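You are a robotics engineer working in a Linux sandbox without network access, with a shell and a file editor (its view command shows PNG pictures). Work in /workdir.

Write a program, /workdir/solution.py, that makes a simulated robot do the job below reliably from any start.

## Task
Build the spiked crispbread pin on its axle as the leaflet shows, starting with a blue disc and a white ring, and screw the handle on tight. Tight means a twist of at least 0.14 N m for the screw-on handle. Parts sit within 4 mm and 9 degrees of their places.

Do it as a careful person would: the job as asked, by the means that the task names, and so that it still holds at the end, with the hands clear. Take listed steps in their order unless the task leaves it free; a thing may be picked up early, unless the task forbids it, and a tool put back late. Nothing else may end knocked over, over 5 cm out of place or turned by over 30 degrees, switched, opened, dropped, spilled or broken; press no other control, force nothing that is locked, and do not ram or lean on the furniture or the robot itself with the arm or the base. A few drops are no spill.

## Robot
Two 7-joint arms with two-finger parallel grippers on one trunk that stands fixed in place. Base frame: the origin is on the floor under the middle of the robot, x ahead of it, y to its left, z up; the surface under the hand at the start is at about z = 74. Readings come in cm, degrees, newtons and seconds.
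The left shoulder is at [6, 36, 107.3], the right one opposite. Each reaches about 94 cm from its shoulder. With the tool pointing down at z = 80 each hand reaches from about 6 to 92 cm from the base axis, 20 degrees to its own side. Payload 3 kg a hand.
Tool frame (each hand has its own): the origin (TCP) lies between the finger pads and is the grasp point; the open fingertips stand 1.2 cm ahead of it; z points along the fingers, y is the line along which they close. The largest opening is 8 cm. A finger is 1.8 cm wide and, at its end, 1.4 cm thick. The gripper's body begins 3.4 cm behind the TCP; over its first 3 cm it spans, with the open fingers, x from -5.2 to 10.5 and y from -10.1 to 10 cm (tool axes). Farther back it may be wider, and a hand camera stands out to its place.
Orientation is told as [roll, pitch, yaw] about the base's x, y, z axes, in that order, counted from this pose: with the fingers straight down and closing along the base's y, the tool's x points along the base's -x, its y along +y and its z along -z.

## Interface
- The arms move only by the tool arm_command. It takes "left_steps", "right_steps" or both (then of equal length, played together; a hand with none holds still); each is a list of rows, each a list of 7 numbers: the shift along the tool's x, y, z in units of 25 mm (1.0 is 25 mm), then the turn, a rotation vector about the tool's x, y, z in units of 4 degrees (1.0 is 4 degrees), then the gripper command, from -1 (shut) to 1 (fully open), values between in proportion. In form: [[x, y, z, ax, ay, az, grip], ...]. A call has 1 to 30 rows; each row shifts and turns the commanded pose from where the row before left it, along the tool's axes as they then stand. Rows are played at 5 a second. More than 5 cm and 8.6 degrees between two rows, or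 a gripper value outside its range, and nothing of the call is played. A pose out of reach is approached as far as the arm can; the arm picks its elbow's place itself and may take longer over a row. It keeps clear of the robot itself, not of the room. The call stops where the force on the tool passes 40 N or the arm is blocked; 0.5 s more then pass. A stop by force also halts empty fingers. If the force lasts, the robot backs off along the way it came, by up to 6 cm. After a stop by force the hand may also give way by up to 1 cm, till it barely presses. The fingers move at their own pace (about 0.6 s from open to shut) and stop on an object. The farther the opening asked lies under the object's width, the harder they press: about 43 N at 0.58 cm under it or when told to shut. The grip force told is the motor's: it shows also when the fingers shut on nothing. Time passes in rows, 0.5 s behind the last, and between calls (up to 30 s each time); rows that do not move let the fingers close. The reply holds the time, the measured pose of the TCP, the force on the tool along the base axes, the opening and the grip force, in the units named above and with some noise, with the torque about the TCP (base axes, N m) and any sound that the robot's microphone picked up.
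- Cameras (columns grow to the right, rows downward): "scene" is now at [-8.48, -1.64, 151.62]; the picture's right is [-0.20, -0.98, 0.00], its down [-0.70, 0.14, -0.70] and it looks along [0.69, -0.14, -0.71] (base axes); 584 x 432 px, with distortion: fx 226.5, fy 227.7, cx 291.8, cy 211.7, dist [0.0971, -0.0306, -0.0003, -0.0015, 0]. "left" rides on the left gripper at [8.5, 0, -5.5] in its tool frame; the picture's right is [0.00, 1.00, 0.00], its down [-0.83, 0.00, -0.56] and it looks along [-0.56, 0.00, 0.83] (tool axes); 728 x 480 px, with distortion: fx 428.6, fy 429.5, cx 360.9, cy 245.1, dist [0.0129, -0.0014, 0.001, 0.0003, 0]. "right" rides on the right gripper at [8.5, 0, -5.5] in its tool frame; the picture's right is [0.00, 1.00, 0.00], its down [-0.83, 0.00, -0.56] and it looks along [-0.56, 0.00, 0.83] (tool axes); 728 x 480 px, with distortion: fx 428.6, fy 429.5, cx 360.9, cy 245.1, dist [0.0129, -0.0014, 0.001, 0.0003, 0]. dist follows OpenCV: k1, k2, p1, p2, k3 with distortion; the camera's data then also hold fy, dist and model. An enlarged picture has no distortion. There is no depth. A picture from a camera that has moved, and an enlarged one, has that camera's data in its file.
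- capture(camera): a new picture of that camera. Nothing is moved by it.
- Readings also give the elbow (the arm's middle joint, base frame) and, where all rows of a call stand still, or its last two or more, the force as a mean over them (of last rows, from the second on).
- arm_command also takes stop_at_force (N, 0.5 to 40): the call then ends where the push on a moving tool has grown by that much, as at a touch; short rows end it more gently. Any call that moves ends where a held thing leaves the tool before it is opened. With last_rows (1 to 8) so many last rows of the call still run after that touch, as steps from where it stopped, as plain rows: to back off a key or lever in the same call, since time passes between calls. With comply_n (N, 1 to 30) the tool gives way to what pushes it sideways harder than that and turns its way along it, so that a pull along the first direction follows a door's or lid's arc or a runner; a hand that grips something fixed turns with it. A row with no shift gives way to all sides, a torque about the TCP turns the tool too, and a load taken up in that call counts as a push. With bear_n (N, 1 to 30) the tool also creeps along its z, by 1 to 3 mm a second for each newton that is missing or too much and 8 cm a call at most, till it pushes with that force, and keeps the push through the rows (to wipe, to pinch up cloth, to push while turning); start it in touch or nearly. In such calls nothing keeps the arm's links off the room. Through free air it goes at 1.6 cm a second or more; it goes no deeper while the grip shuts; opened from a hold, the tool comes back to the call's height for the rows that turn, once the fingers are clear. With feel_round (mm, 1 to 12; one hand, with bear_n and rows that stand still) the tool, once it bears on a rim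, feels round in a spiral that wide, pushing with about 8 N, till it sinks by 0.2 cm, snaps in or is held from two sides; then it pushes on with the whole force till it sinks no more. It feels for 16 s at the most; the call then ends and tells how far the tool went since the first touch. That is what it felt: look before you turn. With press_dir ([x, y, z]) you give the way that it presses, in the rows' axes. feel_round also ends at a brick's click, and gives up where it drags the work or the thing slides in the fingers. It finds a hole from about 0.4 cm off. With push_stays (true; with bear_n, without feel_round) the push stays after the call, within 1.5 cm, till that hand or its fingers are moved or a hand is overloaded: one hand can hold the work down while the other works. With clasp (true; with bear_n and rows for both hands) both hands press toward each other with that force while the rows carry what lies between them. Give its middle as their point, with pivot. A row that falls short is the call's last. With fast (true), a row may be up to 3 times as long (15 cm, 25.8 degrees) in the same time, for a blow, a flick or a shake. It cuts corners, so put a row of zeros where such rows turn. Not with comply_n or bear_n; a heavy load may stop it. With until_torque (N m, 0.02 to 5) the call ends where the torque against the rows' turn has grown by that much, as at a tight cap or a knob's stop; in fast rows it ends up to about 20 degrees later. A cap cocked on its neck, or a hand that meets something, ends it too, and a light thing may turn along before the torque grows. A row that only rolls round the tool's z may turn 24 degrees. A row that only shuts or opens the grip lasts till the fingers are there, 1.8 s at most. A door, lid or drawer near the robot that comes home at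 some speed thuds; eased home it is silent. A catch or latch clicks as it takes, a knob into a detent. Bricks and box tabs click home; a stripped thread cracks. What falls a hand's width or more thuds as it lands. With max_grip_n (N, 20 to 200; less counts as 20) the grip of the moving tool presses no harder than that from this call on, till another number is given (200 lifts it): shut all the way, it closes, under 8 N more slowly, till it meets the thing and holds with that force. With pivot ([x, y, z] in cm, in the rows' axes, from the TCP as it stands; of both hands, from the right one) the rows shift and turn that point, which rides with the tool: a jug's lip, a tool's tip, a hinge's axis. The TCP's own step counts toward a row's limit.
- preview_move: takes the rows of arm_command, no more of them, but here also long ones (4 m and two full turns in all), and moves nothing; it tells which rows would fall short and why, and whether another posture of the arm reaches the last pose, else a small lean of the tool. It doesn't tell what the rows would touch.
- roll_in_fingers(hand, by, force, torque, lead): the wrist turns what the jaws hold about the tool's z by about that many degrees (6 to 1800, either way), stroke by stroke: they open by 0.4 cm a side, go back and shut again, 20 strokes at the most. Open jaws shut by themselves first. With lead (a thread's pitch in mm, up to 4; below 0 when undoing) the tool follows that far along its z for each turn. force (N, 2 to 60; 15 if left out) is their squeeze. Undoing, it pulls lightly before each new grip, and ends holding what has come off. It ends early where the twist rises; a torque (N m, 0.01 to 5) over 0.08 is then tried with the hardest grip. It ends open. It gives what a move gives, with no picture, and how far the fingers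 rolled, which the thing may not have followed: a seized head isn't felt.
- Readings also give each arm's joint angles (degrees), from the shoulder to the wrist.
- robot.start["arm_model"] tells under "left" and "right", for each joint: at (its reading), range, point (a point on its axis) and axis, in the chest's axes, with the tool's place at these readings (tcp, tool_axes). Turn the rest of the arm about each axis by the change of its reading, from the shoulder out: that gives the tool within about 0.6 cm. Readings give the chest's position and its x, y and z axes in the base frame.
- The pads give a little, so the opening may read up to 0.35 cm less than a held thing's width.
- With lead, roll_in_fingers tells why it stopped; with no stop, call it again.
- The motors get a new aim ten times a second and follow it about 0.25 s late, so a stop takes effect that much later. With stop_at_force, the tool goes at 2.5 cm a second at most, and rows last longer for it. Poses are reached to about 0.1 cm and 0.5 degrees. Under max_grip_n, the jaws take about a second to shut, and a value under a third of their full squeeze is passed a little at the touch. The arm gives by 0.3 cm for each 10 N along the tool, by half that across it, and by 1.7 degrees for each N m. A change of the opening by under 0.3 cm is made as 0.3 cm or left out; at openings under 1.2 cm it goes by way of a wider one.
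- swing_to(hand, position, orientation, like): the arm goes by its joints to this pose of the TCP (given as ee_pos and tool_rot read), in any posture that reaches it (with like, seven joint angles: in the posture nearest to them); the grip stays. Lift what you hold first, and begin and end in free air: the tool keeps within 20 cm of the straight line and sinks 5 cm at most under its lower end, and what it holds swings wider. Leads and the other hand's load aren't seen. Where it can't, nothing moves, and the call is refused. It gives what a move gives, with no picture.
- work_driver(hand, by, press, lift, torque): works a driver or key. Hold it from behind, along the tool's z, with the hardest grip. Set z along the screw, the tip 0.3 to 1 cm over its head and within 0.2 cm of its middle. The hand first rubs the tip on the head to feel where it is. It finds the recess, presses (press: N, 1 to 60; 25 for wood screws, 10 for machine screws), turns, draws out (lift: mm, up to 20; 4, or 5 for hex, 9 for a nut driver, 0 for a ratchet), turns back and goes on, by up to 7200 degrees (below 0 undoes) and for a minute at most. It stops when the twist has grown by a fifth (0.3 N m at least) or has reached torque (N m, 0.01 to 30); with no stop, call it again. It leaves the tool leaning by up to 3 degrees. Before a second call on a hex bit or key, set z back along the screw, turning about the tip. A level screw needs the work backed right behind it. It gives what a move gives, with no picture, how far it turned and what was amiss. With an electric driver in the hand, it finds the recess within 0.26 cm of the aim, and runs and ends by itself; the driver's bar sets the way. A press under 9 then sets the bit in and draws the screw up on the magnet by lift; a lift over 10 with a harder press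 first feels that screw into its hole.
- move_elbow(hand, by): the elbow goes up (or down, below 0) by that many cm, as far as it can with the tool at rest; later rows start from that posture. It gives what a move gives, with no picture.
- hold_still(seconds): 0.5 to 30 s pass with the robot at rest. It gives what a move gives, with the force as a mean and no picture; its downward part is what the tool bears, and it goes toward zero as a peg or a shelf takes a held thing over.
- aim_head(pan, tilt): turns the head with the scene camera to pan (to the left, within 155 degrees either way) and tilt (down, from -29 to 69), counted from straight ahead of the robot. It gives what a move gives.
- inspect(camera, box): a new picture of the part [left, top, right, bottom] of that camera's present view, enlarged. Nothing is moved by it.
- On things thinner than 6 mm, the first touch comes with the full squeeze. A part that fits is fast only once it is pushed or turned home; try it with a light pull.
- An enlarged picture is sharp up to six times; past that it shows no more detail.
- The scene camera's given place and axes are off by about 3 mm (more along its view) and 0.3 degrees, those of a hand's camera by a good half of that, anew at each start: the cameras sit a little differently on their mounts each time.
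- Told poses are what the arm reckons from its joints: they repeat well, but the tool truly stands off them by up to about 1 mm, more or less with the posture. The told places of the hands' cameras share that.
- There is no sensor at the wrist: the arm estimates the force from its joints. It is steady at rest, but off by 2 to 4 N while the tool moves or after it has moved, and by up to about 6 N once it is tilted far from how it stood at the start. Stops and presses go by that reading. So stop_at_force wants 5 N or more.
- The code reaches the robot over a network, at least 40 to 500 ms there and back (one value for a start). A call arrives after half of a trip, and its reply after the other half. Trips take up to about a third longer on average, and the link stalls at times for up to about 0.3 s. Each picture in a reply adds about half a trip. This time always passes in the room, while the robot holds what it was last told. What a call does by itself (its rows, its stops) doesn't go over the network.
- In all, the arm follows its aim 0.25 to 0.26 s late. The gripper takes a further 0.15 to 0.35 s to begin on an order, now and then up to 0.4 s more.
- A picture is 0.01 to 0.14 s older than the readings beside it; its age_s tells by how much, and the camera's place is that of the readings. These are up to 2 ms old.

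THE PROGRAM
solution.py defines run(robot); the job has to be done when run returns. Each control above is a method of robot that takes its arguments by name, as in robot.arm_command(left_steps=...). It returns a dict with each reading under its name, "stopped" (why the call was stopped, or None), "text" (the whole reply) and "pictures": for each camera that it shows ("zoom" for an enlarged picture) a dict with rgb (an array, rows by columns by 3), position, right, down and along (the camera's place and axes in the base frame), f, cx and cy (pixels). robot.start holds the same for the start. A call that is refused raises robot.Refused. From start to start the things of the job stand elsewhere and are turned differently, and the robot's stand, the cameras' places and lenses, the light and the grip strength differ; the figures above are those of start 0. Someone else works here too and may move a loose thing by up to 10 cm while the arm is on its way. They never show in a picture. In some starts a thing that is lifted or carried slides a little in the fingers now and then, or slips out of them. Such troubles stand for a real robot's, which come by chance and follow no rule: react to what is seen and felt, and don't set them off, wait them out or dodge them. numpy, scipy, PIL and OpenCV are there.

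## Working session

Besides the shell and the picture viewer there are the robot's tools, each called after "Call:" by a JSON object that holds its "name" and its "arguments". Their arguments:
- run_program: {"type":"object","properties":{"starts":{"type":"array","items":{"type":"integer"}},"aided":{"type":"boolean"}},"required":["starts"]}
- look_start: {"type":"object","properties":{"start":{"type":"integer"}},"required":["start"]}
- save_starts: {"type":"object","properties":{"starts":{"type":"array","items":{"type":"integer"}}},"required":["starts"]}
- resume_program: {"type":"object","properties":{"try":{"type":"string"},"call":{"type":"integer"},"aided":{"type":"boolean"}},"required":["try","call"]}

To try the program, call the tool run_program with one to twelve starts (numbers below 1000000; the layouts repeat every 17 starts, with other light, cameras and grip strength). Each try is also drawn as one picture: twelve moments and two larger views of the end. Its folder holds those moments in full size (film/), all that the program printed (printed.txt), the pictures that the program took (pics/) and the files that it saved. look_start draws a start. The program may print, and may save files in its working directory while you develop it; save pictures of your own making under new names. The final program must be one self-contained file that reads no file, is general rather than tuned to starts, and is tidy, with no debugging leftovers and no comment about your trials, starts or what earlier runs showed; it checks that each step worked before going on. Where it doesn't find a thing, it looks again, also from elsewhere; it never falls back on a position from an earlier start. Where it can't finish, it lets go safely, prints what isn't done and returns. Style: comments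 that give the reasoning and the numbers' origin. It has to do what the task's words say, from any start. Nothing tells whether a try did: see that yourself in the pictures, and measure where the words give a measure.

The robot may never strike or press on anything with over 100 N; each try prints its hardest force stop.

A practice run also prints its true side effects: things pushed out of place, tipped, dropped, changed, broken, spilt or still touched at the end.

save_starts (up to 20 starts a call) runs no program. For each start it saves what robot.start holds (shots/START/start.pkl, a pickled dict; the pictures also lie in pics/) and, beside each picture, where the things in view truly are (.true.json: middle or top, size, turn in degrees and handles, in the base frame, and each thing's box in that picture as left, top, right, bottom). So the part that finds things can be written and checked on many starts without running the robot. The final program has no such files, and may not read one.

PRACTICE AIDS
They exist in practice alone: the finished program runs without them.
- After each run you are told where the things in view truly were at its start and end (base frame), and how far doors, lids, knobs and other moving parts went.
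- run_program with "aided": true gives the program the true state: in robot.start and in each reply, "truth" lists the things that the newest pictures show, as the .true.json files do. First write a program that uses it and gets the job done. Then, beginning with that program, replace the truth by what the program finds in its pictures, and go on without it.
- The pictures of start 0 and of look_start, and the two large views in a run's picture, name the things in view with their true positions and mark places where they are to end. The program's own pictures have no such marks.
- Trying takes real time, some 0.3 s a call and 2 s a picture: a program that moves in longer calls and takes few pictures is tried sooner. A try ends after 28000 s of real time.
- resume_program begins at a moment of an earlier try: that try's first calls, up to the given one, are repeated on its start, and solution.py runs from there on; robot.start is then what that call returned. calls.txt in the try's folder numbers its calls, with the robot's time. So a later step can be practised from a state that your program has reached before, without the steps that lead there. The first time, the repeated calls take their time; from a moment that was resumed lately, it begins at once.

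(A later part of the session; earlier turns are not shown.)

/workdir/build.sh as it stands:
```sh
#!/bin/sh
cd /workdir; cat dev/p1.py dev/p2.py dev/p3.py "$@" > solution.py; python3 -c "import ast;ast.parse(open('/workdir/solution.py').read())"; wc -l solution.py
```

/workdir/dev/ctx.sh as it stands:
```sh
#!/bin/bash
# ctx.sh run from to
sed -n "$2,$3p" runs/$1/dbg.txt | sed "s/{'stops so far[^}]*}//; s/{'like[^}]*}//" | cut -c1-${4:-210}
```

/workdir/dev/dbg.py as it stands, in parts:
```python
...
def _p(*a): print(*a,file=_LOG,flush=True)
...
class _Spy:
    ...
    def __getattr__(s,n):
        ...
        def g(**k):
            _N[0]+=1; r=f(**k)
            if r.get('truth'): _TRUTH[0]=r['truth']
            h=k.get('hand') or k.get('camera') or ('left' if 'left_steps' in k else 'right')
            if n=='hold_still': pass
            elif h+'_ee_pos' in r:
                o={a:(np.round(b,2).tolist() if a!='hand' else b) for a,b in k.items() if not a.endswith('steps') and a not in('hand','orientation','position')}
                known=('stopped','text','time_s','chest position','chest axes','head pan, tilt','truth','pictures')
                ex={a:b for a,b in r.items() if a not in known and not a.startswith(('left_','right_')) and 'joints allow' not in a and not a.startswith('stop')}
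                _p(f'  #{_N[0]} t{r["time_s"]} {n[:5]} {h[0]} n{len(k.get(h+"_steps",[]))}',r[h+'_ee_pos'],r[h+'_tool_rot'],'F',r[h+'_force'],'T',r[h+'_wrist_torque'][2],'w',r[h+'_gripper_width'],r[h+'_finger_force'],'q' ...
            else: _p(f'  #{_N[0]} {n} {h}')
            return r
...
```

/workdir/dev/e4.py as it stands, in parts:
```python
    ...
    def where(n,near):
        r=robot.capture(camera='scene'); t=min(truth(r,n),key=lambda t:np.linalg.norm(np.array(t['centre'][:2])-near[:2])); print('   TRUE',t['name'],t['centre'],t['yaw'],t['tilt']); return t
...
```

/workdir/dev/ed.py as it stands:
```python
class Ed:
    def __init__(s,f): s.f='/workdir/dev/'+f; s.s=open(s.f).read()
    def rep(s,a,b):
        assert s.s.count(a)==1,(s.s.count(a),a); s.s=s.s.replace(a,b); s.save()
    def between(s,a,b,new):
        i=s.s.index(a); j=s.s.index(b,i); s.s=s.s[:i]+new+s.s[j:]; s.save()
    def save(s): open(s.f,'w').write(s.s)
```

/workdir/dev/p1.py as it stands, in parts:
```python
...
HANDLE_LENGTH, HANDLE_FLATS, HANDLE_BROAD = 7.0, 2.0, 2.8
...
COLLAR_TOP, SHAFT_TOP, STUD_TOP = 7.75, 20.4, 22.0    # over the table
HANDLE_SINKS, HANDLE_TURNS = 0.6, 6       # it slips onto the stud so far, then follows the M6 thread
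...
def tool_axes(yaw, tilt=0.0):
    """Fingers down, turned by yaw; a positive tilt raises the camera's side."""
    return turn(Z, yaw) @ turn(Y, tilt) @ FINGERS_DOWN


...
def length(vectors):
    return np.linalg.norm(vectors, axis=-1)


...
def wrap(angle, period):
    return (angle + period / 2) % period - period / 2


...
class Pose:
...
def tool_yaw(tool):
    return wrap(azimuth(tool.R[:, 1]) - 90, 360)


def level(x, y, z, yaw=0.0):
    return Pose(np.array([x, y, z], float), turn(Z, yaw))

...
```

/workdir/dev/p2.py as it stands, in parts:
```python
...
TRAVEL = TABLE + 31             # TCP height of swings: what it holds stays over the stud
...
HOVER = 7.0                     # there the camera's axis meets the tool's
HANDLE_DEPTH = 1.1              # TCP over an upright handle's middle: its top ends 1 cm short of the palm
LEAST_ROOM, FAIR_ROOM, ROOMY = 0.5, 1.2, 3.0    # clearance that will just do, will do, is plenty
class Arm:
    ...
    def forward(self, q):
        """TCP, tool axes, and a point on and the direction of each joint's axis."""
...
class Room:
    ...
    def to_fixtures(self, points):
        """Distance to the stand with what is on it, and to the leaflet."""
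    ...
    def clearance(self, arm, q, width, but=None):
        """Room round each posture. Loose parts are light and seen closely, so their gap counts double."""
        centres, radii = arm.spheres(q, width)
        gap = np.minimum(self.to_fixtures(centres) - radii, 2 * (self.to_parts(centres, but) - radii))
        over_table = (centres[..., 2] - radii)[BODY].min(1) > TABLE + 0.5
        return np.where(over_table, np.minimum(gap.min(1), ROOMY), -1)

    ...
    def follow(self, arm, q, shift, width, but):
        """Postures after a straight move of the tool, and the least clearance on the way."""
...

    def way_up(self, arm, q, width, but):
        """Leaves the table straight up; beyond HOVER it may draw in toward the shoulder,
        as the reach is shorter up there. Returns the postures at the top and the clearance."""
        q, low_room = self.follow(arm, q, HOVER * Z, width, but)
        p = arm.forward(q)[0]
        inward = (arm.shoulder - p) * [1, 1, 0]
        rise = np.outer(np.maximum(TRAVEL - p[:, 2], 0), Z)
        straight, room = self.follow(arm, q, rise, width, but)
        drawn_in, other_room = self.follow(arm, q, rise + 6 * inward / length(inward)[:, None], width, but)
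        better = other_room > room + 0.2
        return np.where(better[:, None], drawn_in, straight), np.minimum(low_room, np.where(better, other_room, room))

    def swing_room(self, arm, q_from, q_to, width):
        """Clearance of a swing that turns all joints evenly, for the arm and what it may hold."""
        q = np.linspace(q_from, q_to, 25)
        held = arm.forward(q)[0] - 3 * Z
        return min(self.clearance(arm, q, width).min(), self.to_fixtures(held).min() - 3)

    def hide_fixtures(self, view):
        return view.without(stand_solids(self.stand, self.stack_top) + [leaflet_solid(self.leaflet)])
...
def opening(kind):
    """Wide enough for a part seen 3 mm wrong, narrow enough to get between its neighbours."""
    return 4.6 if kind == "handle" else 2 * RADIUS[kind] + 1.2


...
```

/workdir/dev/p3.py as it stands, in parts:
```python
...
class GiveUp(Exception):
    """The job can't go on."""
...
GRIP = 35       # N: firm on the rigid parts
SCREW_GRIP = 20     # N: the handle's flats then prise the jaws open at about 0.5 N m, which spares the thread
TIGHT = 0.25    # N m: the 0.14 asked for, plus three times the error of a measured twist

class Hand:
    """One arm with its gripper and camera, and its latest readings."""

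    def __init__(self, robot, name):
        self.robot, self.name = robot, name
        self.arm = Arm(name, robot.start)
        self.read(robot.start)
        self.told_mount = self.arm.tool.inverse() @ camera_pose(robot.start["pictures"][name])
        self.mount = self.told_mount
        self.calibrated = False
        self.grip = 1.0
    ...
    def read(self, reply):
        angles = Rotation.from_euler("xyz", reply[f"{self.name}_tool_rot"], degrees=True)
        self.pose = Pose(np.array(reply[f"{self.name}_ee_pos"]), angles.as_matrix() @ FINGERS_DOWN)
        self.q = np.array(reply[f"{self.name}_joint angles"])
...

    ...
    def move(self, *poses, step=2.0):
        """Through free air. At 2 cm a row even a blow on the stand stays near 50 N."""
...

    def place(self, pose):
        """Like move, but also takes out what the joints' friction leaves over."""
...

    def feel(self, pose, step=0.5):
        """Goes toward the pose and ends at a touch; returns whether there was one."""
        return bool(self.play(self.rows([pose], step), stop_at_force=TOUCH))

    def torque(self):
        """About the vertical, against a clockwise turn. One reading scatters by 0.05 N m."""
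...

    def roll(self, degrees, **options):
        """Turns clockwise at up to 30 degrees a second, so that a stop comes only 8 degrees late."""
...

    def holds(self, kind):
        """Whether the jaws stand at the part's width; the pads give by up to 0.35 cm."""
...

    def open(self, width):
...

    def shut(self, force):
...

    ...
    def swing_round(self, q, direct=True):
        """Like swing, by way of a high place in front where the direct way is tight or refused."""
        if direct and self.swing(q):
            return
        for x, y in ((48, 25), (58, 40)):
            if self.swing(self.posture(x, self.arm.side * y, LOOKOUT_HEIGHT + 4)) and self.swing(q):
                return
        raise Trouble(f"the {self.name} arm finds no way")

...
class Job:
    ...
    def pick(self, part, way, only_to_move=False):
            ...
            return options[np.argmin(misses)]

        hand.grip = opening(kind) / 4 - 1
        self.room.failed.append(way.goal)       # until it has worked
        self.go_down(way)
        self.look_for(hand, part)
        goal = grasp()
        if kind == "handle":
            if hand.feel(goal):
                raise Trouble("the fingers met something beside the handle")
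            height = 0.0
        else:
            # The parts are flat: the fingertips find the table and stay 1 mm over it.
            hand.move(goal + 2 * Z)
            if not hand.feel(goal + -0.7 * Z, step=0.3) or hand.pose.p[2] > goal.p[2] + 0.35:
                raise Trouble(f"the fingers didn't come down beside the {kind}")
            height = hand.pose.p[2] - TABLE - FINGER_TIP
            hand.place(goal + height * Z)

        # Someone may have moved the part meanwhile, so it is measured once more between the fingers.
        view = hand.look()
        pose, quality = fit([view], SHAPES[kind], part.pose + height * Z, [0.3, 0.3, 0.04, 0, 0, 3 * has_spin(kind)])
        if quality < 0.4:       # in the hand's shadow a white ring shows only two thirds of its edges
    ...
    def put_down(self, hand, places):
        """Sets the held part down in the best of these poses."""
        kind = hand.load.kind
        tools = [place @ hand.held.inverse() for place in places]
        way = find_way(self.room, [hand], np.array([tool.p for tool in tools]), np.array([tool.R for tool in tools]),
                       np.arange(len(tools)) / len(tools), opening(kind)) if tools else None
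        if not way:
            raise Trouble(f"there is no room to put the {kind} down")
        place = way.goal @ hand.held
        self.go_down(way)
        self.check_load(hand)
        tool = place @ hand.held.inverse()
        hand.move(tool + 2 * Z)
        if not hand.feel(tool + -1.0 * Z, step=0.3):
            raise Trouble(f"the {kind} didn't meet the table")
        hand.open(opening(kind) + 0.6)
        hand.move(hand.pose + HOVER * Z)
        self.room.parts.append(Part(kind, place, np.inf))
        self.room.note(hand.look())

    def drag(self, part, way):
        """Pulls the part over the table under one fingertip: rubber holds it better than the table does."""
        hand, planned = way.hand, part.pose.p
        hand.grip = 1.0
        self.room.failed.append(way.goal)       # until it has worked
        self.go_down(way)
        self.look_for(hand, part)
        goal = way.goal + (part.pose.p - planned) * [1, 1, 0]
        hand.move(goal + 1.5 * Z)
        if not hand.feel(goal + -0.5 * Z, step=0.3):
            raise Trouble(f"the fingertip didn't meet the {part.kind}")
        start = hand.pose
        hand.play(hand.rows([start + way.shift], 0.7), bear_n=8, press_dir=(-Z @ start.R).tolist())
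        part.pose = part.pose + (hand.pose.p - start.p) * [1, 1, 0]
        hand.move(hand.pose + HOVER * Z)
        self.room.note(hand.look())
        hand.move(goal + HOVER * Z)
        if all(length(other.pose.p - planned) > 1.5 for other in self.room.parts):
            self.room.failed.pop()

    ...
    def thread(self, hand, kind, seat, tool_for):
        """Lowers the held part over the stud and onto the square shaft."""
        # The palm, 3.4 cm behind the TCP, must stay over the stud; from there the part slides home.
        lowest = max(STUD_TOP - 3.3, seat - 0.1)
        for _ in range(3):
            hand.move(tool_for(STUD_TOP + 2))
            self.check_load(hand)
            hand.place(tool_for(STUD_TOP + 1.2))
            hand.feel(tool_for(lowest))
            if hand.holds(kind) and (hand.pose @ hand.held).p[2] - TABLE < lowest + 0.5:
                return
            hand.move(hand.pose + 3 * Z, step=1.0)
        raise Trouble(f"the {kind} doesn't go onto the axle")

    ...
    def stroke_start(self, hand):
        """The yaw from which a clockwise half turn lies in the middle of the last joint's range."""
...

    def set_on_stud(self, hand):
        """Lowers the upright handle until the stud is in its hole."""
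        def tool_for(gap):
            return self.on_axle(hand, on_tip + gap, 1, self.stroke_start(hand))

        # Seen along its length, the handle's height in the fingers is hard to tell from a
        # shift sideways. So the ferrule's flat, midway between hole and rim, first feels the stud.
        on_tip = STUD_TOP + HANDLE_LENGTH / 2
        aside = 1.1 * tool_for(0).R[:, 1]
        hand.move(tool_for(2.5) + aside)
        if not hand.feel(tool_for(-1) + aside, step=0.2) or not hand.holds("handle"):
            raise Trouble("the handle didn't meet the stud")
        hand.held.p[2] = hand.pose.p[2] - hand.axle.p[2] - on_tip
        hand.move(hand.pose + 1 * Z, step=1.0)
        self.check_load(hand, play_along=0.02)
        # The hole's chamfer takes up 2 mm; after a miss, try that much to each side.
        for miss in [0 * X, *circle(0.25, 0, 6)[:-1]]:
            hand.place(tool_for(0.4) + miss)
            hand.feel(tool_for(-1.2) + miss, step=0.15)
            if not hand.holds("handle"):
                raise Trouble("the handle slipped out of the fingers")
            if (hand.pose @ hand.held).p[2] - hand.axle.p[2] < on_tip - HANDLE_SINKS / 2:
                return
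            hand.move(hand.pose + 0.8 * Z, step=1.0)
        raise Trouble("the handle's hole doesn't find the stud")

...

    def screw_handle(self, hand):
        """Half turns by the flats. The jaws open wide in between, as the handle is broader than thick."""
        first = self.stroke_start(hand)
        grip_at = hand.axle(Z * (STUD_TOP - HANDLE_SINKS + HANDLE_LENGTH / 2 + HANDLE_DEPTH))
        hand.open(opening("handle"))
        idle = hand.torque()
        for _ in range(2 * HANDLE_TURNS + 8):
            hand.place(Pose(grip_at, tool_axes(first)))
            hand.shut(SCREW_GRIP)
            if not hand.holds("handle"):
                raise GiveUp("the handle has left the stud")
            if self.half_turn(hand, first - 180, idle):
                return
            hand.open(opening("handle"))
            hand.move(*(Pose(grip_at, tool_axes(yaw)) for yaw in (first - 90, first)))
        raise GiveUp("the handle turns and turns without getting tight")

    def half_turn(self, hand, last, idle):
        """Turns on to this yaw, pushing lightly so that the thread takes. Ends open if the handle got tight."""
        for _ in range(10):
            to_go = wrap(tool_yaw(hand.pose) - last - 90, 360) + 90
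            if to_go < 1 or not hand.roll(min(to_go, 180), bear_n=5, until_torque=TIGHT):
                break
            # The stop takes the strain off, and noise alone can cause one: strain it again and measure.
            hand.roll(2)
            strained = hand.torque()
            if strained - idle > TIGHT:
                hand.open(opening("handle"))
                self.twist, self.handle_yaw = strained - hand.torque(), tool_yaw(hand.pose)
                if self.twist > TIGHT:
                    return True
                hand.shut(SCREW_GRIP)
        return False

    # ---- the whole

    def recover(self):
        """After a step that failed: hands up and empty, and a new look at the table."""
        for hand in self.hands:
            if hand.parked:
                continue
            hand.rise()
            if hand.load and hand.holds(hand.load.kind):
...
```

```bash
cd /workdir; cp solution.py dev/sol_015.py; python3 dev/summ.py runs/015_* | cut -c1-260; grep -h "limit" runs/015_start*/dbg.txt | cut -c1-520; cat /tmp/o1.txt /tmp/o2.txt | cut -c1-200
```

```text
== runs/015_start11
  minq {'measure_axle': (0.96, 2), 'pick': (0.74, 16), 'check_load': (0.33, 88), 'sees_on_stack': (0.89, 14)} dz (-0.14, 0.28) held err [0.15 0.06 0.1 ] Fmax (np.float64(10.3), '  #203 t428.0 arm_c r ')
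  drags 3 puts 2 strokes 16 torques ['0.006', '-0.134', '0.252', '0.234', '0.294', '-0.172'] min room 1.6
== runs/015_start13
  minq {'measure_axle': (0.95, 2), 'pick': (0.67, 15), 'check_load': (0.81, 15), 'sees_on_stack': (0.6, 14)} dz (-0.17, 0.24) held err [0.13 0.07 0.15] Fmax (np.float64(9.2), '  #476 t845.5 arm_c r ')
  drags 0 puts 1 strokes 51 torques ['0.232', '-0.06', '0.206', '0.066', '0.156', '0.186', '0.326', '0.434', '0.198', '0.172', '0.382', '0.426', '0.416', '0.378', '0.374', '0.382', '0.428', '0.242', '0.058', '0.054', '-0.028', '0.034', '-0.032', '0.014', '0.22
== runs/015_start14
  minq {'measure_axle': (0.95, 2), 'pick': (0.68, 16), 'check_load': (0.8, 16), 'sees_on_stack': (0.91, 14)} dz (-0.15, 0.14) held err [0.14 0.09 0.14] Fmax (np.float64(8.8), '  #30 t86.7 arm_c r n1')
  drags 2 puts 2 strokes 22 torques ['-0.014', '-0.128', '-0.168', '0.202', '-0.198', '0.066', '-0.048', '-0.106', '0.014', '-0.01', '0.368', '-0.016'] min room 1.5
== runs/015_start15
   391 < add !! Trouble('the right arm finds no way')
   394 < put_down !! Trouble('the right arm finds no way')
   395 < recover !! Trouble('the right arm finds no way')
  minq {'measure_axle': (0.95, 2), 'pick': (0.71, 18), 'check_load': (0.24, 90), 'sees_on_stack': (0.91, 14)} dz (-0.13, 0.11) held err [0.11 0.15 0.14] Fmax (np.float64(11.2), '  #20 t52.0 arm_c r n1')
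  drags 1 puts 5 strokes 17 torques ['0.014', '-0.064', '-0.13', '-0.052', '0.062', '0.492', '0.094'] min room 1.8
== runs/015_start19
   255 < add !! Trouble('the left arm finds no way')
  minq {'measure_axle': (0.96, 2), 'pick': (0.76, 17), 'check_load': (0.0, 53), 'sees_on_stack': (0.93, 14)} dz (-0.13, 0.18) held err [0.1  0.08 0.08] Fmax (np.float64(11.2), '  #20 t60.1 arm_c r n1')
  drags 1 puts 3 strokes 16 torques ['0.07', '0.11', '0.132', '0.166', '0.362', '0.064'] min room 2.5
== runs/015_start23
  minq {'measure_axle': (0.95, 1), 'pick': (0.7, 20), 'check_load': (0.27, 92), 'sees_on_stack': (0.93, 14)} dz (-0.11, 0.14) held err [0.11 0.08 0.1 ] Fmax (np.float64(8.8), '  #60 t176.9 arm_c r n')
  drags 5 puts 6 strokes 13 torques ['-0.01', '0.258', '-0.134'] min room 1.3
== runs/015_start3
  minq {'measure_axle': (0.95, 2), 'pick': (0.68, 16), 'check_load': (0.34, 70), 'sees_on_stack': (0.91, 14)} dz (-0.18, 0.11) held err [0.12 0.07 0.14] Fmax (np.float64(9.1), '  #20 t58.4 arm_c r n6')
  drags 3 puts 2 strokes 13 torques ['-0.048', '0.31', '0.16', '0.382', '0.124'] min room 2.9
== runs/015_start9
   94 < pick !! Trouble("the spacer isn't between the fingers")
   95 < add !! Trouble("the spacer isn't between the fingers")
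  minq {'measure_axle': (0.96, 2), 'pick': (0.17, 17), 'check_load': (0.81, 16), 'sees_on_stack': (0.93, 14)} dz (-0.18, 0.09) held err [0.09 0.1  0.2 ] Fmax (np.float64(9.0), '  #21 t59.0 arm_c r n1')
  drags 1 puts 2 strokes 18 torques ['-0.22', '-0.314', '-0.028', '-0.2', '-0.22', '-0.036', '0.33', '-0.056'] min room 1.2
  #132 t222.1 arm_c l n9 [47.82, 21.71, 75.26] [0.0, 0.0, -0.2] F [-1.4, -0.2, -0.6] T -0.06 w 4.81 0.1 q [54, 30, -26, 142, 48, 17, -17] {'stop_at_force': 7} stopped in row 9 (left hand): the force on the tool passed its limit at 40 N (the readings are from after the stop); the commanded pose is now the measured one 
  #254 t435.1 arm_c r n9 [46.3, -43.84, 75.26] [0.0, -0.2, 7.7] F [-1.7, 0.8, 3.2] T 0.02 w 6.99 0.0 q [-73, 39, 48, 144, -75, 29, 34] {'stop_at_force': 7} stopped in row 9 (right hand): the force on the tool passed its limit at 40 N (the readings are from after the stop); the commanded pose is now the measured one 
  #66 t140.0 arm_c r n10 [52.49, -28.83, 75.24] [-0.4, 0.1, -0.4] F [-1.4, -1.2, 1.7] T -0.01 w 4.8 0.1 q [-24, 32, 26, 137, -45, 20, 42] {'stop_at_force': 7} stopped in row 10 (right hand): the force on the tool passed its limit at 40 N (the readings are from after the stop); the commanded pose is now the measured one 
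  #97 t191.8 arm_c l n9 [44.85, -4.14, 75.22] [0.1, 0.1, 17.9] F [-0.9, 0.1, -0.2] T -0.2 w 6.95 0.0 q [45, 35, 1, 123, -1, 22, 64] {'stop_at_force': 7} stopped in row 9 (left hand): the force on the tool passed its limit at 40 N (the readings are from after the stop); the commanded pose is now the measured one 
0:1 1 ok room 1.4 223s ~s7 ~s7 ~g10 ~s7 Ls>(50,0) Lg>(50,0) Ld>(50,0) Rh>(50,0)
1:1 2 ok room 1.3 109s ~d7 Rh>(42,4)
2:1 2 ok room 2.6 110s ~s10 ~s4 Rh>(42,16) Rh>(56,-32)
3:1 2 ok room 3.0 78s ~s4 ~w7 ~d10 Rh>(48,0) Rh>(48,0)
4:1 2 ok room 2.2 77s ~w4 ~s10 ~s4 ~d7 Rh>(44,-0)
5:1 2 ok room 2.4 46s ~w10 Rs>(42,16) Lh>(50,12) Lh>(50,12)
6:1 1 ok room 1.5 53s ~d4 ~g4 ~s13 Rw>(48,0) Rs>(48,0) Rs>(48,0) Rw>(48,0) Rs>(48,0) Rh>(48,0) Lh>(48,-0)
7:1 2 ok room 1.3 39s ~w7 Rg>(72,-32) Lh>(46,2)
8:1 2 ok room 1.6 45s ~s10 ~h21 Lh>(42,-14)
9:1 2 ok room 1.3 40s ~s7 Lh>(56,16) Lh>(50,12)
10:1 2 ok room 2.1 40s ~w7 ~h21 Rh>(44,0)
11:1 2 ok room 1.7 42s ~w4 ~g4 ~g4 Rh>(48,0) Lh>(48,-0)
12:1 2 ok room 1.3 50s ~w7 ~s7 Rh>(42,10) Lh>(52,16)
13:1 2 ok room 1.5 24s Rh>(54,-20)
14:1 2 ok room 2.8 46s ~w7 ~s7 Rh>(42,14) Lh>(42,-14)
15:1 2 ok room 1.9 43s ~h17 ~g10 Rs>(66,-44) Lh>(50,12)
16:1 2 ok room 1.7 60s ~s7 ~g4 ~g7 ~g17 Rh>(48,0)
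0:2 1 ok room 0.9 158s ~s10 ~s7 ~g17 Ld>(50,0) Rh>(50,-0)
1:2 2 ok room 1.3 112s ~d7 Rh>(42,4)
2:2 2 ok room 3.0 122s ~s4 ~s10 Rh>(42,16) Rh>(56,-32)
3:2 2 ok room 3.0 93s ~s4 ~w7 ~d10 Rh>(48,0) Rh>(48,0)
4:2 2 ok room 1.4 63s ~s10 ~d4 Rh>(44,-0)
5:2 2 ok room 1.4 43s ~w10 Rs>(42,16) Lh>(50,12) Lh>(50,12)
6:2 1 ok room 1.2 68s Rs>(42,0) ~d4 ~g4 ~w4 ~s10 Rs>(48,0) Rw>(48,0) Rs>(48,0) Rh>(48,0) Lh>(48,0)
7:2 2 ok room 1.3 41s ~g13 ~w4 Lh>(46,2)
8:2 2 ok room 2.5 45s ~s13 ~h17 Lh>(42,-14)
9:2 2 ok room 1.3 41s ~s13 Lh>(56,16) Lh>(50,12)
10:2 2 ok room 3.0 31s ~h21 Rh>(44,0)
11:2 2 ok room 1.7 51s ~w4 ~g4 ~g17 Rh>(48,-0) Lh>(48,0)
12:2 2 ok room 1.7 45s ~w7 Rs>(60,-44) Lg>(54,18) Rh>(42,10) Lh>(52,16)
13:2 2 ok room 1.5 41s ~s10 Rh>(54,-20) Rh>(54,-20)
14:2 2 ok room 1.6 41s ~w7 ~s4 Rh>(42,14) Lh>(42,-14)
15:2 2 ok room 1.9 36s ~g7 Rs>(42,0) ~h21 Lh>(50,12)
16:2 2 ok room 1.7 77s ~s10 ~s4 ~g4 ~g7 ~g17 Rh>(48,0)
```

```bash
cd /workdir && cat > dev/screwlog.py <<'E'
import sys,re
for d in sys.argv[1:]:
    L=open(d+'/dbg.txt').read().split('> screw_handle')[1].split('\n'); out=[]; turn=0
    for l in L:
        m=re.match(r'\s+#(\d+) t\S+ arm_c \w n(\d+) \[(.*?)\] \[(.*?)\] F \[(.*?)\] T (\S+) w (\S+) (\S+)',l)
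        if m:
            yaw=float(m[4].split(',')[2]); z=float(m[3].split(',')[2])
            if 'until_torque' in l: out.append(f'{"STOP" if "stopped" in l else "end"}{yaw:.0f}(T{m[6]} w{m[7]} z{z})')
            elif 'max_grip' in l: out.append('\n  shut')
            elif m[2]=='1' and float(m[7])<3: out.append(f'r{yaw:.1f}(w{m[7]})')
        if l.startswith('< torque'): out.append('<'+l.split()[-1]+'>')
    print(d,' '.join(out))
E
python3 dev/screwlog.py runs/015_start{13,11,9} | cut -c1-420
```

```text
runs/015_start13 <0.232> 
  shut end-9(T-0.12 w2.0 z99.94) 
  shut end-8(T-0.06 w2.0 z99.94) 
  shut end-9(T0.05 w2.0 z99.94) 
  shut end-9(T0.06 w2.0 z99.92) 
  shut STOP128(T0.0 w2.0 z99.95) r126.0(w2.0) <-0.06> end-9(T-0.01 w2.0 z99.9) 
  shut STOP0(T0.2 w2.0 z99.94) r-1.4(w2.0) <0.206> end-9(T0.22 w2.0 z99.93) 
  shut end-9(T-0.01 w2.0 z99.94) 
  shut end-9(T0.01 w2.0 z100.0) 
  shut STOP74(T0.06 w2.0 z99.91) r71.5(w2.0) <0.066> end-8(T0.03 w2.0 z99.87) 
  shut end-9(T0.17 w2.0 z99.91) 
  shut end-9(T-0.24 w2.0 z99.99) 
  shut STOP-1(T0.18 w2.0 z99.93) r-3.0(w2.0) <0.156> STOP-6(T0.13 w2.0 z99.93) r-7.9(w2.0) <0.186> 
  shut STOP167(T0.22 w2.06 z99.93) r165.3(w2.09) <0.326> STOP154(T0.1 w2.41 z99.93) r152.8(w2.41) <0.434> STOP143(T0.04 w2.73 z99.93) r141.4(w2.73) <0.198> STOP63(T-0.04 w2.99 z99.83) r61.8(w2.99) <0.172> end-9(T0.25 w2.0 z99.58) 
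  shut STOP168(T0.26 w2.03 z99.98) r166.2(w2.06) <0.382> STOP154(T0.07 w2.38 z99.96) r153.2(w2.41) <0.426> STOP149(T0.16 w2.52 z99.95) r147.5(w2.55) <0.416> STOP137(T-0.03 w2.81 z99.98) r135.8(w2.81) <0.378> end-9(T-0.04 w2.0 z99.77) 
  shut STOP169(T0.2 w2.03 z99.97) r167.4(w2.03) <0.374> STOP163(T0.17 w2.15 z99.93) r161.7(w2.17) <0.382> STOP154(T0.07 w2.41 z99.95) r152.3(w2.41) <0.428> STOP142(T-0.08 w2.73 z99.93) r140.5(w2.73) <0.242> STOP136(T0.02 w2.87 z99.93) r134.1(w2.87) <0.058> STOP132(T0.11 w2.9 z99.92) r129.4(w2.9) <0.054> STOP127(T-0.05 w2.96 z99.94) r125.4(w2.96) <-0.028> STOP123(T0.03 w3.02 z99.93) <0.034> STOP114(T-0.02 w3.04 z99.94
  shut STOP169(T0.14 w2.03 z99.97) r166.9(w2.06) <0.22> STOP156(T0.1 w2.35 z99.99) r154.6(w2.38) <0.444> STOP144(T-0.02 w2.7 z99.98) r141.9(w2.7) <0.058> STOP140(T-0.04 w2.81 z99.98) r138.2(w2.81) <0.052> STOP135(T-0.07 w2.87 z99.99) r133.5(w2.87) <0.052> STOP130(T0.06 w2.9 z99.97) r128.6(w2.9) <0.0> STOP127(T-0.03 w2.96 z99.97) r124.6(w2.96) <-0.158> STOP121(T0.01 w3.02 z99.94) <0.01> STOP110(T0.03 w3.02 z99.97) <0.
  shut STOP169(T0.32 w2.03 z99.99) r167.3(w2.03) <0.448> end-10(T0.07 w2.0 z99.56) 
  shut STOP168(T0.26 w2.03 z99.97) r166.4(w2.06) <0.366> STOP157(T0.2 w2.32 z99.97) r156.0(w2.35) <0.354> STOP147(T0.24 w2.58 z99.96) r145.4(w2.61) <0.572> <0.124>
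runs/015_start11 <0.006> 
  shut end-16(T-0.11 w1.99 z99.94) 
  shut end-16(T-0.14 w1.99 z99.97) 
  shut STOP144(T-0.07 w1.99 z99.98) r141.8(w1.99) <-0.134> end-16(T-0.08 w1.99 z99.93) 
  shut end-17(T-0.07 w1.99 z99.95) 
  shut end-17(T-0.04 w1.99 z99.93) 
  shut end-17(T-0.05 w1.99 z99.97) 
  shut end-16(T-0.19 w1.99 z99.92) 
  shut end-16(T-0.08 w1.99 z99.88) 
  shut end-16(T-0.24 w1.99 z99.98) 
  shut end-16(T-0.01 w1.99 z99.91) 
  shut end-16(T-0.02 w1.99 z99.89) 
  shut end-16(T0.15 w1.99 z99.92) 
  shut STOP160(T0.13 w2.02 z99.97) r158.5(w2.06) <0.252> STOP154(T0.06 w2.16 z99.96) r153.0(w2.17) <0.234> STOP143(T0.05 w2.46 z99.95) r141.6(w2.48) <0.294> <-0.172>
runs/015_start9 <-0.22> 
  shut end-174(T-0.16 w1.99 z99.92) 
  shut end-174(T-0.15 w1.99 z99.89) 
  shut STOP-9(T-0.12 w1.99 z99.93) r-10.7(w1.99) <-0.314> STOP-49(T-0.5 w1.99 z99.92) r-51.3(w1.99) <-0.028> end-175(T-0.21 w1.99 z99.86) 
  shut STOP-47(T-0.2 w1.99 z99.93) r-48.7(w1.99) <-0.2> end-175(T0.03 w1.99 z99.9) 
  shut end-175(T-0.22 w1.99 z99.95) 
  shut end-174(T-0.22 w1.99 z99.86) 
  shut end-175(T-0.37 w1.99 z99.95) 
  shut end-174(T-0.33 w1.99 z99.9) 
  shut end-174(T-0.26 w1.99 z99.89) 
  shut STOP-11(T-0.29 w1.99 z100.01) r-13.2(w1.99) <-0.22> end-174(T-0.17 w1.99 z99.96) 
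  shut end-174(T0.01 w1.99 z99.98) 
  shut STOP-157(T-0.25 w1.99 z99.87) r-158.7(w1.99) <-0.036> end-174(T-0.11 w1.99 z99.87) 
  shut STOP3(T-0.06 w1.99 z99.94) r1.2(w2.02) <0.33> <-0.056>
```

```bash
cd /workdir && for d in runs/01[345]_start*; do grep -q "> screw_handle" $d/dbg.txt && { python3 dev/screwlog.py $d > /tmp/s.txt; echo "$d strokes $(grep -c shut /tmp/s.txt) $(grep -n 'w2\.0[2-9]\|w2\.[1-9]' /tmp/s.txt | head -2 | sed 's/ z[0-9.]*//g' | tr '\n' ' ' | cut -c1-230)  F$(sed -n '/> screw_handle/,$p' $d/dbg.txt | grep max_grip | tail -1 | sed 's/.* w \([0-9. ]*\) q.*/\1/')"; }; done
```

```text
runs/013_start0 strokes 13 14:  shut STOP151(T0.21 w2.04) r149.6(w2.09) <0.334> <-0.056>   F2.02 17.3
runs/013_start16 strokes 13 14:  shut STOP12(T0.29 w2.02) r10.6(w2.04) <0.54> <0.064>   F2.02 19.7
runs/013_start4 strokes 13 14:  shut STOP7(T0.33 w2.01) r6.0(w2.04) <0.466> <0.074>   F2.01 19.5
runs/014_start18 strokes 13 14:  shut STOP1(T0.3 w2.01) r-1.0(w2.03) <0.408> <-0.002>   F2.01 18.0
runs/014_start22 strokes 13 14:  shut STOP3(T-0.06 w2.0) r1.7(w2.02) <0.216> <-0.046>   F2.0 18.8
runs/014_start24 strokes 13 14:  shut STOP156(T-0.07 w2.0) r154.5(w2.02) <0.31> <-0.074>   F2.0 16.9
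runs/014_start25 strokes 13 14:  shut STOP9(T0.14 w2.02) r7.3(w2.04) <0.348> <-0.11>   F2.02 20.0
runs/014_start27 strokes 13 14:  shut STOP163(T0.19 w2.0) r161.3(w2.02) <0.428> <0.118>   F2.0 17.4
runs/014_start29 strokes 13 14:  shut STOP-1(T0.1 w2.0) r-1.9(w2.02) <0.36> <0.024>   F2.0 19.1
runs/015_start11 strokes 13 14:  shut STOP160(T0.13 w2.02) r158.5(w2.06) <0.252> STOP154(T0.06 w2.16) r153.0(w2.17) <0.234> STOP143(T0.05 w2.46) r141.6(w2.48) <0.294> <-0.172>   F2.01 16.1
runs/015_start13 strokes 18 14:  shut STOP167(T0.22 w2.06) r165.3(w2.09) <0.326> STOP154(T0.1 w2.41) r152.8(w2.41) <0.434> STOP143(T0.04 w2.73) r141.4(w2.73) <0.198> STOP63(T-0.04 w2.99) r61.8(w2.99) <0.172> end-9(T0.25 w2.0)  15:  shut STOP168(T0.26 w2.03)   F2.0 16.7
runs/015_start14 strokes 13 14:  shut STOP9(T0.23 w2.0) r7.6(w2.02) <0.368> <-0.016>   F2.0 17.3
runs/015_start15 strokes 13 14:  shut STOP3(T-0.04 w2.0) r1.6(w2.0) <0.062> STOP0(T0.27 w2.02) r-1.4(w2.05) <0.492> <0.094>   F2.0 20.4
runs/015_start19 strokes 13   F2.0 15.9
runs/015_start23 strokes 13 14:  shut STOP16(T0.05 w2.02) r14.5(w2.02) <0.258> <-0.134>   F2.0 18.5
runs/015_start3 strokes 14   F2.0 17.6
runs/015_start9 strokes 13 14:  shut STOP3(T-0.06 w1.99) r1.2(w2.02) <0.33> <-0.056>   F2.01 19.8
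```

```bash
cd /workdir && dev/ctx.sh 015_start19 246 264 190; echo; dev/ctx.sh 015_start15 380 408 190
```

```text
  #163 t298.5 arm_c l n3 [45.72, 23.04, 77.34] [-0.2, 0.1, -9.7] F [-1.7, -3.2, 1.8] T 0.03 w 7.02 0.0 q [-46, 36, 52, 144, -68, 29, 56]   
  #164 t301.0 arm_c l n10 [45.81, 23.12, 75.22] [-0.1, 0.1, -9.6] F [0.0, -0.9, 2.0] T 0.06 w 7.02 0.0 q [-42, 38, 47, 142, -73, 28, 59] {'stop_at_force': 7} stopped in row 10 (left hand): t
  #165 t301.8 arm_c l n1 [45.7, 23.15, 75.33] [-0.2, 0.1, -9.7] F [1.3, -0.9, 1.1] T 0.06 w 7.02 0.0 q [-42, 38, 47, 143, -72, 28, 59]   
  #166 t302.6 arm_c l n1 [45.68, 23.04, 75.34] [0.4, -0.4, -9.7] F [-0.4, 0.2, 0.5] T 0.02 w 7.02 0.1 q [-41, 38, 47, 143, -74, 28, 60]   
  #167 t303.4 arm_c l n1 [45.79, 23.04, 75.33] [-0.2, 0.1, -9.6] F [-0.2, -1.3, 0.7] T 0.0 w 7.02 0.1 q [-42, 38, 47, 143, -72, 28, 59]   
  #168 capture left
    fit[pick] [45.77 23.08 74.52] [ 0.   0.  -9.8] moved [ 0.03 -0.   -0.03] q 0.82
  #169 t305.3 arm_c l n1 [45.79, 23.04, 75.32] [-0.2, 0.1, -9.7] F [-0.2, -1.1, 0.6] T -0.01 w 5.51 27.0 q [-42, 38, 47, 143, -72, 28, 59] {'max_grip_n': 35}  
  #170 t308.6 arm_c l n13 [45.77, 23.08, 105.01] [-0.2, 0.1, -9.6] F [0.3, -2.0, 0.1] T -0.05 w 5.51 26.8 q [-98, 41, 122, 142, -37, 68, 38]   
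< pick [0.02 0.   0.8 ] [ 0.2 -0.1 -0.1] TRUE [0.07 0.01 0.81] tilt 0
< add !! Trouble('the left arm finds no way')
> recover
> put_down  
  #175 t314.5 swing l n0 [57.99, 40.02, 112.03] [0.0, -0.1, 0.1] F [0.1, -1.0, 2.2] T -0.06 w 5.51 26.9 q [-6, -6, 2, 119, 0, 68, -4]   
  #176 t316.6 swing l n0 [56.01, 22.1, 105.0] [-0.1, 0.2, -9.5] F [1.7, -0.6, 1.4] T -0.05 w 5.51 26.5 q [3, -4, 12, 126, 1, 58, 5]   
  #177 t320.3 arm_c l n12 [56.11, 21.92, 82.36] [-0.5, 0.0, -10.0] F [1.0, -1.3, 1.0] T -0.08 w 5.51 27.2 q [5, 21, 10, 133, -7, 26, 10]   
> check_load 
  #178 capture left
    fit[check_load] [0.01 0.   0.84] [-179.8    0.1 -180. ] moved [-0.01  0.    0.04] q 0.81

  #249 t422.9 swing r n0 [47.99, -25.02, 111.97] [-0.1, -0.2, 0.0] F [1.0, 1.6, 1.6] T 0.05 w 4.81 0.0 q [15, -22, 0, 134, 0, 67, 15]   
  #250 t427.8 swing r n0 [46.11, -43.96, 104.97] [-0.1, -0.2, 8.3] F [-0.9, 1.2, 2.2] T 0.02 w 4.81 0.0 q [-127, 45, 122, 143, -39, 70, 12]   
  #251 t430.8 arm_c r n12 [46.07, -43.94, 82.27] [0.1, 0.2, 8.2] F [-0.4, 3.3, 2.0] T 0.08 w 6.99 0.1 q [-88, 30, 67, 149, -58, 32, 21]   
  #252 capture right
  #253 t432.9 arm_c r n3 [46.25, -43.77, 77.26] [0.1, 0.2, 8.2] F [-1.2, 2.4, 2.2] T 0.0 w 6.99 0.1 q [-76, 36, 52, 146, -70, 29, 30]   
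  #254 t435.1 arm_c r n9 [46.3, -43.84, 75.26] [0.0, -0.2, 7.7] F [-1.7, 0.8, 3.2] T 0.02 w 6.99 0.0 q [-73, 39, 48, 144, -75, 29, 34] {'stop_at_force': 7} stopped in row 9 (right hand): the
  #255 t435.9 arm_c r n1 [46.24, -43.82, 75.34] [0.0, -0.3, 8.1] F [0.7, 2.2, 2.0] T 0.08 w 6.99 0.0 q [-73, 38, 48, 144, -75, 29, 33]   
  #256 capture right
    fit[pick] [ 46.21 -43.81  74.58] [ 0.  0. 23.] moved [-0.02 -0.03 -0.02] q 0.71
  #257 t437.8 arm_c r n1 [46.24, -43.82, 75.32] [0.0, -0.3, 8.2] F [-0.1, 1.9, 3.2] T 0.09 w 5.51 33.6 q [-73, 39, 48, 144, -75, 29, 33] {'max_grip_n': 35}  
  #258 t441.1 arm_c r n13 [46.22, -43.82, 105.08] [0.0, -0.1, 8.2] F [-0.3, 2.0, 0.5] T 0.1 w 5.51 33.7 q [-128, 43, 124, 143, -37, 68, 11]   
< pick [0.03 0.   0.74] [ 0.1  0.3 14.8] TRUE [0.02 0.02 0.68] tilt 0
< add !! Trouble('the right arm finds no way')
> recover
> put_down  
< put_down !! Trouble('the right arm finds no way')
< recover !! Trouble('the right arm finds no way')
> recover
> put_down  
  #265 t448.8 swing r n0 [47.98, -25.02, 112.03] [0.0, -0.1, -0.1] F [-1.5, 3.0, 1.1] T 0.2 w 5.51 34.1 q [14, -22, 1, 134, 0, 68, 15]   
  #266 t450.6 swing r n0 [42.0, 4.01, 104.99] [0.2, -0.4, 8.4] F [1.0, 2.8, 1.0] T 0.15 w 5.51 34.1 q [42, -1, 6, 123, 0, 58, 40]   
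  #267 t453.6 arm_c r n12 [41.98, 3.94, 82.29] [0.1, -0.3, 7.9] F [-0.1, 1.9, 2.5] T -0.1 w 5.51 33.6 q [46, 23, 2, 130, -2, 27, 41]   
> check_load 
  #268 capture right
    fit[check_load] [-0.02  0.01  0.77] [179.7  -0.9 165. ] moved [-0.05  0.01  0.03] q 0.77
    fit[check_load] [-0.04  0.01  0.8 ] [179.2  -0.4 165. ] moved [0.43 0.01 0.05] q 0.74
    fit[check_load] [-0.03  0.01  0.78] [179.4  -0.7 165.1] moved [0.44 0.01 0.04] q 0.75
    fit[check_load] [-0.76 -0.01  0.84] [-177.2  -11.5  165.5] moved [-0.29 -0.01  0.1 ] q 0.48
    fit[check_load] [-0.06  0.    0.81] [179.2  -0.2 165. ] moved [ 0.42  0.   -0.38] q 0.72
```

```bash
cd /workdir && python3 dev/screwlog.py runs/015_start3 | tail -4 | cut -c1-300; python3 dev/screwlog.py runs/015_start19 | tail -3 | cut -c1-300; sed -n '/> screw_handle/,$p' runs/015_start3/dbg.txt | grep -A12 "stopped" | head -40 | sed 's/ q \[[^]]*\]//' | cut -c1-170
```

```text
  shut end-16(T-0.06 w2.0 z99.91) 
  shut STOP-14(T0.03 w2.0 z99.95) r-15.8(w2.0) <0.31> <0.16> 
  shut 
  shut STOP162(T0.01 w2.0 z99.99) r160.8(w2.0) <0.382> <0.124>
  shut end-14(T0.04 w2.0 z99.98) 
  shut STOP-4(T0.11 w2.0 z99.95) r-5.3(w2.0) <0.166> end-14(T0.23 w2.0 z99.95) 
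  shut STOP164(T0.03 w2.0 z100.0) r162.3(w2.0) <0.362> <0.064>
  #435 t902.8 arm_c r n30 [72.03, 0.04, 99.95] [0.0, -0.2, -14.5] F [1.5, 0.0, -0.8] T 0.03 w 2.0 17.9 {'bear_n': 5, 'until_torque': 0.25} stopped in row 30 (right hand):
  #436 t903.6 arm_c r n1 [72.0, 0.05, 99.95] [0.1, -0.3, -15.8] F [0.4, -0.3, -0.9] T 0.33 w 2.0 17.5   
> torque
< torque 0.31
  #442 t910.5 arm_c r n1 [72.01, 0.03, 99.95] [0.0, -0.2, -16.4] F [1.1, 0.2, -1.2] T 0.16 w 4.61 0.2   
> torque
< torque 0.16
  #448 t918.1 arm_c r n1 [72.0, 0.02, 99.95] [0.0, -0.2, -16.3] F [1.1, 0.1, -1.1] T 0.2 w 2.0 17.2 {'max_grip_n': 20}  
  #449 t919.3 arm_c r n1 [72.01, 0.02, 99.95] [0.0, -0.3, -16.3] F [1.2, 0.2, -1.2] T 0.16 w 4.61 0.0   
  #450 t925.1 arm_c r n26 [72.04, -0.0, 99.9] [0.1, 0.1, 163.4] F [0.8, -0.6, -0.8] T -0.05 w 4.61 0.2   
  #451 t925.9 arm_c r n1 [72.02, 0.02, 99.99] [-0.4, -0.1, 163.8] F [1.1, -0.2, -0.8] T -0.02 w 4.61 0.0   
  #452 t928.2 arm_c r n1 [72.01, -0.01, 100.0] [-0.3, -0.1, 163.8] F [0.9, -0.5, -0.8] T -0.02 w 2.0 17.6 {'max_grip_n': 20}  
  #453 t929.1 arm_c r n30 [71.99, -0.0, 99.99] [-0.3, -0.2, 161.9] F [0.5, -0.4, -1.3] T 0.01 w 2.0 17.5 {'bear_n': 5, 'until_torque': 0.25} stopped in row 2 (right hand)
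  #454 t929.9 arm_c r n1 [71.98, 0.01, 99.99] [-0.2, -0.1, 160.8] F [0.6, 0.1, -1.0] T 0.43 w 2.0 17.6   
> torque
< torque 0.382
  #460 t936.8 arm_c r n1 [71.98, -0.0, 99.98] [-0.2, -0.1, 160.2] F [0.7, 0.2, -1.1] T 0.12 w 4.61 0.0   
> torque
< torque 0.124
  #466 t943.8 arm_c r n4 [71.87, 0.01, 104.96] [-0.2, -0.1, 160.2] F [1.6, -0.1, 0.1] T 0.02 w 4.61 0.1   
  #467 capture right
    fit[sees_on_stack] [71.89 -0.12 98.17] [ -0.   -0.8 161. ] moved [-0.17 -0.1  -0.12] q 0.96
> withdraw
  #468 t945.7 arm_c r n1 [71.89, -0.02, 104.96] [-0.2, -0.1, 160.2] F [1.7, -0.2, -0.1] T 0.02 w 4.61 0.2   
  #469 t949.1 swing r n0 [42.0, -45.02, 108.02] [-0.1, -0.1, 0.1] F [1.5, -0.2, -0.2] T 0.09 w 4.61 0.1 {'like': [-14.08, -31.97, 0.0, 148.49, 0.0, 63.49, -14.09]}  
```

```bash
cd /workdir && cat > /tmp/e3.py <<'E'
import sys; sys.path.insert(0,'/workdir/dev')
from ed import Ed
e=Ed('p2.py')
e.between('    def way_up(self','    def swing_room(','''    def way_up(self, arm, q, width, but):
        """Leaves the table straight up, and beyond HOVER may slant toward a reach of 60 cm: far out
        the reach is shorter up there, and near the shoulder the upper arm would twist right round.
        Returns the postures at the top and the clearance."""
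        q, low_room = self.follow(arm, q, HOVER * Z, width, but)
        p = arm.forward(q)[0]
        outward = (p - arm.shoulder) * [1, 1, 0]
        reach = length(outward)
        rise = np.outer(np.maximum(TRAVEL - p[:, 2], 0), Z)
        slant = rise + outward * (np.maximum(60 - reach, -6) / reach)[:, None]
        straight, room = self.follow(arm, q, rise, width, but)
        slanted, other_room = self.follow(arm, q, slant, width, but)
        # What the hand holds stands up to 5.5 cm off the TCP.
        load_room = self.to_fixtures(p + np.linspace(0, 1, 12)[:, None, None] * slant).min(0) - 5.5
        better = np.where(reach < 54, np.minimum(other_room, load_room) > ROOMY - 0.1, other_room > room + 0.2)
        room = np.where(better, other_room, room)
        return np.where(better[:, None], slanted, straight), np.minimum(low_room, room)

''')
e=Ed('p3.py')
e.between('SCREW_GRIP = 20','\n\nclass Hand:','''SCREW_GRIP = 20     # N: on flats 1.5 cm wide the jaws are prised open from 0.3 N m on, which spares the thread
PRISE = 0.026       # cm that they then open for each degree: the flats' width times a degree
TIGHT = 0.23        # N m: the 0.14 asked for, plus three times the error of a measured twist
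''')
e.rep('''    def feel(self, pose, step=0.5):
        """Goes toward the pose and ends at a touch; returns whether there was one."""
''','''    def feel(self, pose, step=0.15):
        """Goes toward the pose and ends at a touch; returns whether there was one.
        The stop comes a good row late, and against the table a folded arm builds up 10 N in 1 mm."""
''')
e.rep('if hand.feel(goal):','if hand.feel(goal, step=0.5):')
e.rep('''            hand.move(goal + 2 * Z)
            if not hand.feel(goal + -0.7 * Z, step=0.3) or''','''            hand.move(goal + 1.7 * Z)
            if not hand.feel(goal + -0.7 * Z) or''')
e.rep('''        hand.move(tool + 2 * Z)
        if not hand.feel(tool + -1.0 * Z, step=0.3):''','''        hand.move(tool + 1.5 * Z)
        if not hand.feel(tool + -1.0 * Z):''')
e.rep('hand.feel(goal + -0.5 * Z, step=0.3)','hand.feel(goal + -0.5 * Z)')
e.rep('hand.feel(tool_for(lowest))','hand.feel(tool_for(lowest), step=0.4)')
e.rep('hand.feel(tool_for(-1) + aside, step=0.2)','hand.feel(tool_for(-1) + aside)')
e.rep('hand.feel(tool_for(-1.2) + miss, step=0.15)','hand.feel(tool_for(-1.2) + miss)')
e.rep('''        for x, y in ((48, 25), (58, 40)):
''','''        for x, y in ((48, 25), (58, 40), (60, 15), (50, 45)):
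''')
e.between('    def screw_handle(self, hand):','    # ---- the whole','''    def screw_handle(self, hand):
        """Half turns by the flats. The jaws open wide in between, as the handle is broader than thick."""
        first = self.stroke_start(hand)
        grip_at = hand.axle(Z * (STUD_TOP - HANDLE_SINKS + HANDLE_LENGTH / 2 + HANDLE_DEPTH))
        hand.open(opening("handle"))
        for strokes in range(2 * HANDLE_TURNS + 8):
            hand.place(Pose(grip_at, tool_axes(first)))
            hand.shut(SCREW_GRIP)
            if not hand.holds("handle"):
                raise GiveUp("the handle has left the stud")
            flats = hand.width
            if self.half_turn(hand, first - 180, flats):
                break
            hand.open(opening("handle"))
            hand.move(*(Pose(grip_at, tool_axes(yaw)) for yaw in (first - 90, first)))
        else:
            raise GiveUp("the handle turns and turns without getting tight")
        if strokes < HANDLE_TURNS:
            raise GiveUp("the handle binds long before its seat")
        for _ in range(4):
            self.twist = self.strain_handle(hand, flats)
            if self.twist > TIGHT:
                return
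        raise GiveUp("the handle doesn't take the twist")

    def half_turn(self, hand, last, flats):
        """Turns on to this yaw, pushing lightly so that the thread takes; returns whether the handle stopped.
        The torque reading drifts by 0.2 N m as the arm moves, so it is the prised jaws that tell."""
        for _ in range(16):
            to_go = wrap(tool_yaw(hand.pose) - last - 90, 360) + 90
            if to_go < 1:
                break
            if hand.roll(min(to_go, 48), bear_n=5, until_torque=TIGHT):
                hand.roll(6)        # the stop takes the strain off; arm and pads take up 3 degrees
            if hand.width > flats + 2 * PRISE:
                return True
        return False

    def strain_handle(self, hand, flats):
        """Takes the seated handle squarely again and turns against it. Returns the twist that it bears:
        the torque that goes when the jaws open with the arm at rest."""
        slid = (hand.width - flats) / PRISE if hand.grip < -0.99 else 6
        hand.open(opening("handle"))
        hand.move(hand.pose @ level(0, 0, 0, -slid))
        self.handle_yaw = tool_yaw(hand.pose)
        hand.shut(SCREW_GRIP)
        hand.roll(6)
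        strained = hand.torque()
        hand.open(opening("handle"))
        return strained - hand.torque()

''')
e=Ed('dbg.py')
e.rep('''            _N[0]+=1; r=f(**k)
''','''            _N[0]+=1
            try: r=f(**k)
            except s.Refused as x: _p(f'  #{_N[0]} REFUSED {n} {str(x)[:250]}'); raise
''')
E
python3 /tmp/e3.py; sed -n '/def screw_handle/,/# ---- the whole/p' dev/p3.py | head -5
```

```text
    def screw_handle(self, hand):
        """Half turns by the flats. The jaws open wide in between, as the handle is broader than thick."""
        first = self.stroke_start(hand)
        grip_at = hand.axle(Z * (STUD_TOP - HANDLE_SINKS + HANDLE_LENGTH / 2 + HANDLE_DEPTH))
        hand.open(opening("handle"))
```

```bash
cd /workdir && cat > /tmp/e4.py <<'E'
import sys; sys.path.insert(0,'/workdir/dev')
from ed import Ed
e=Ed('p3.py')
e.rep('''        for _ in range(4):
            self.twist = self.strain_handle(hand, flats)
''','''        # The jaws have slid on round the seated handle: back to its flats, for a clean measure.
        slid = (hand.width - flats) / PRISE
        hand.open(opening("handle"))
        hand.move(hand.pose @ level(0, 0, 0, -slid))
        self.handle_yaw = tool_yaw(hand.pose)
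        for _ in range(4):
            self.twist = self.strain_handle(hand)
''')
e.between('    def strain_handle(self, hand, flats):','        hand.shut(SCREW_GRIP)\n        hand.roll(6)\n        strained','''    def strain_handle(self, hand):
        """Turns against the seated handle and returns the twist that it bears:
        the torque that goes when the jaws open with the arm at rest."""
''')
E
python3 /tmp/e4.py; ./build.sh dev/dbg.py; export OMP_NUM_THREADS=1 OPENBLAS_NUM_THREADS=1; (python3 dev/sim_job.py 15 2 13 > /tmp/o1.txt 2>&1 & python3 dev/sim_job.py 0 14 16 > /tmp/o2.txt 2>&1; wait); cat /tmp/o1.txt /tmp/o2.txt
```

```text
1720 solution.py
15 2 ok room 1.9 33s ~g7 Rs>(70,-44) ~h21 Lh>(50,12)
2 2 ok room 2.6 35s ~s7 Rh>(42,16) Rh>(56,-32)
13 2 ok room 1.5 23s Rh>(54,-20)
0 1 ok room 0.8 59s ~s4 ~s7 ~g10 ~g4 ~g4 Ls>(50,0) Ld>(50,0) Rh>(50,0)
14 2 ok room 1.6 44s ~w7 ~s7 Rh>(42,14) Lh>(42,-14)
16 2 ok room 1.7 69s ~s7 ~s4 ~g4 ~g7 ~g17 Rh>(48,0)
```

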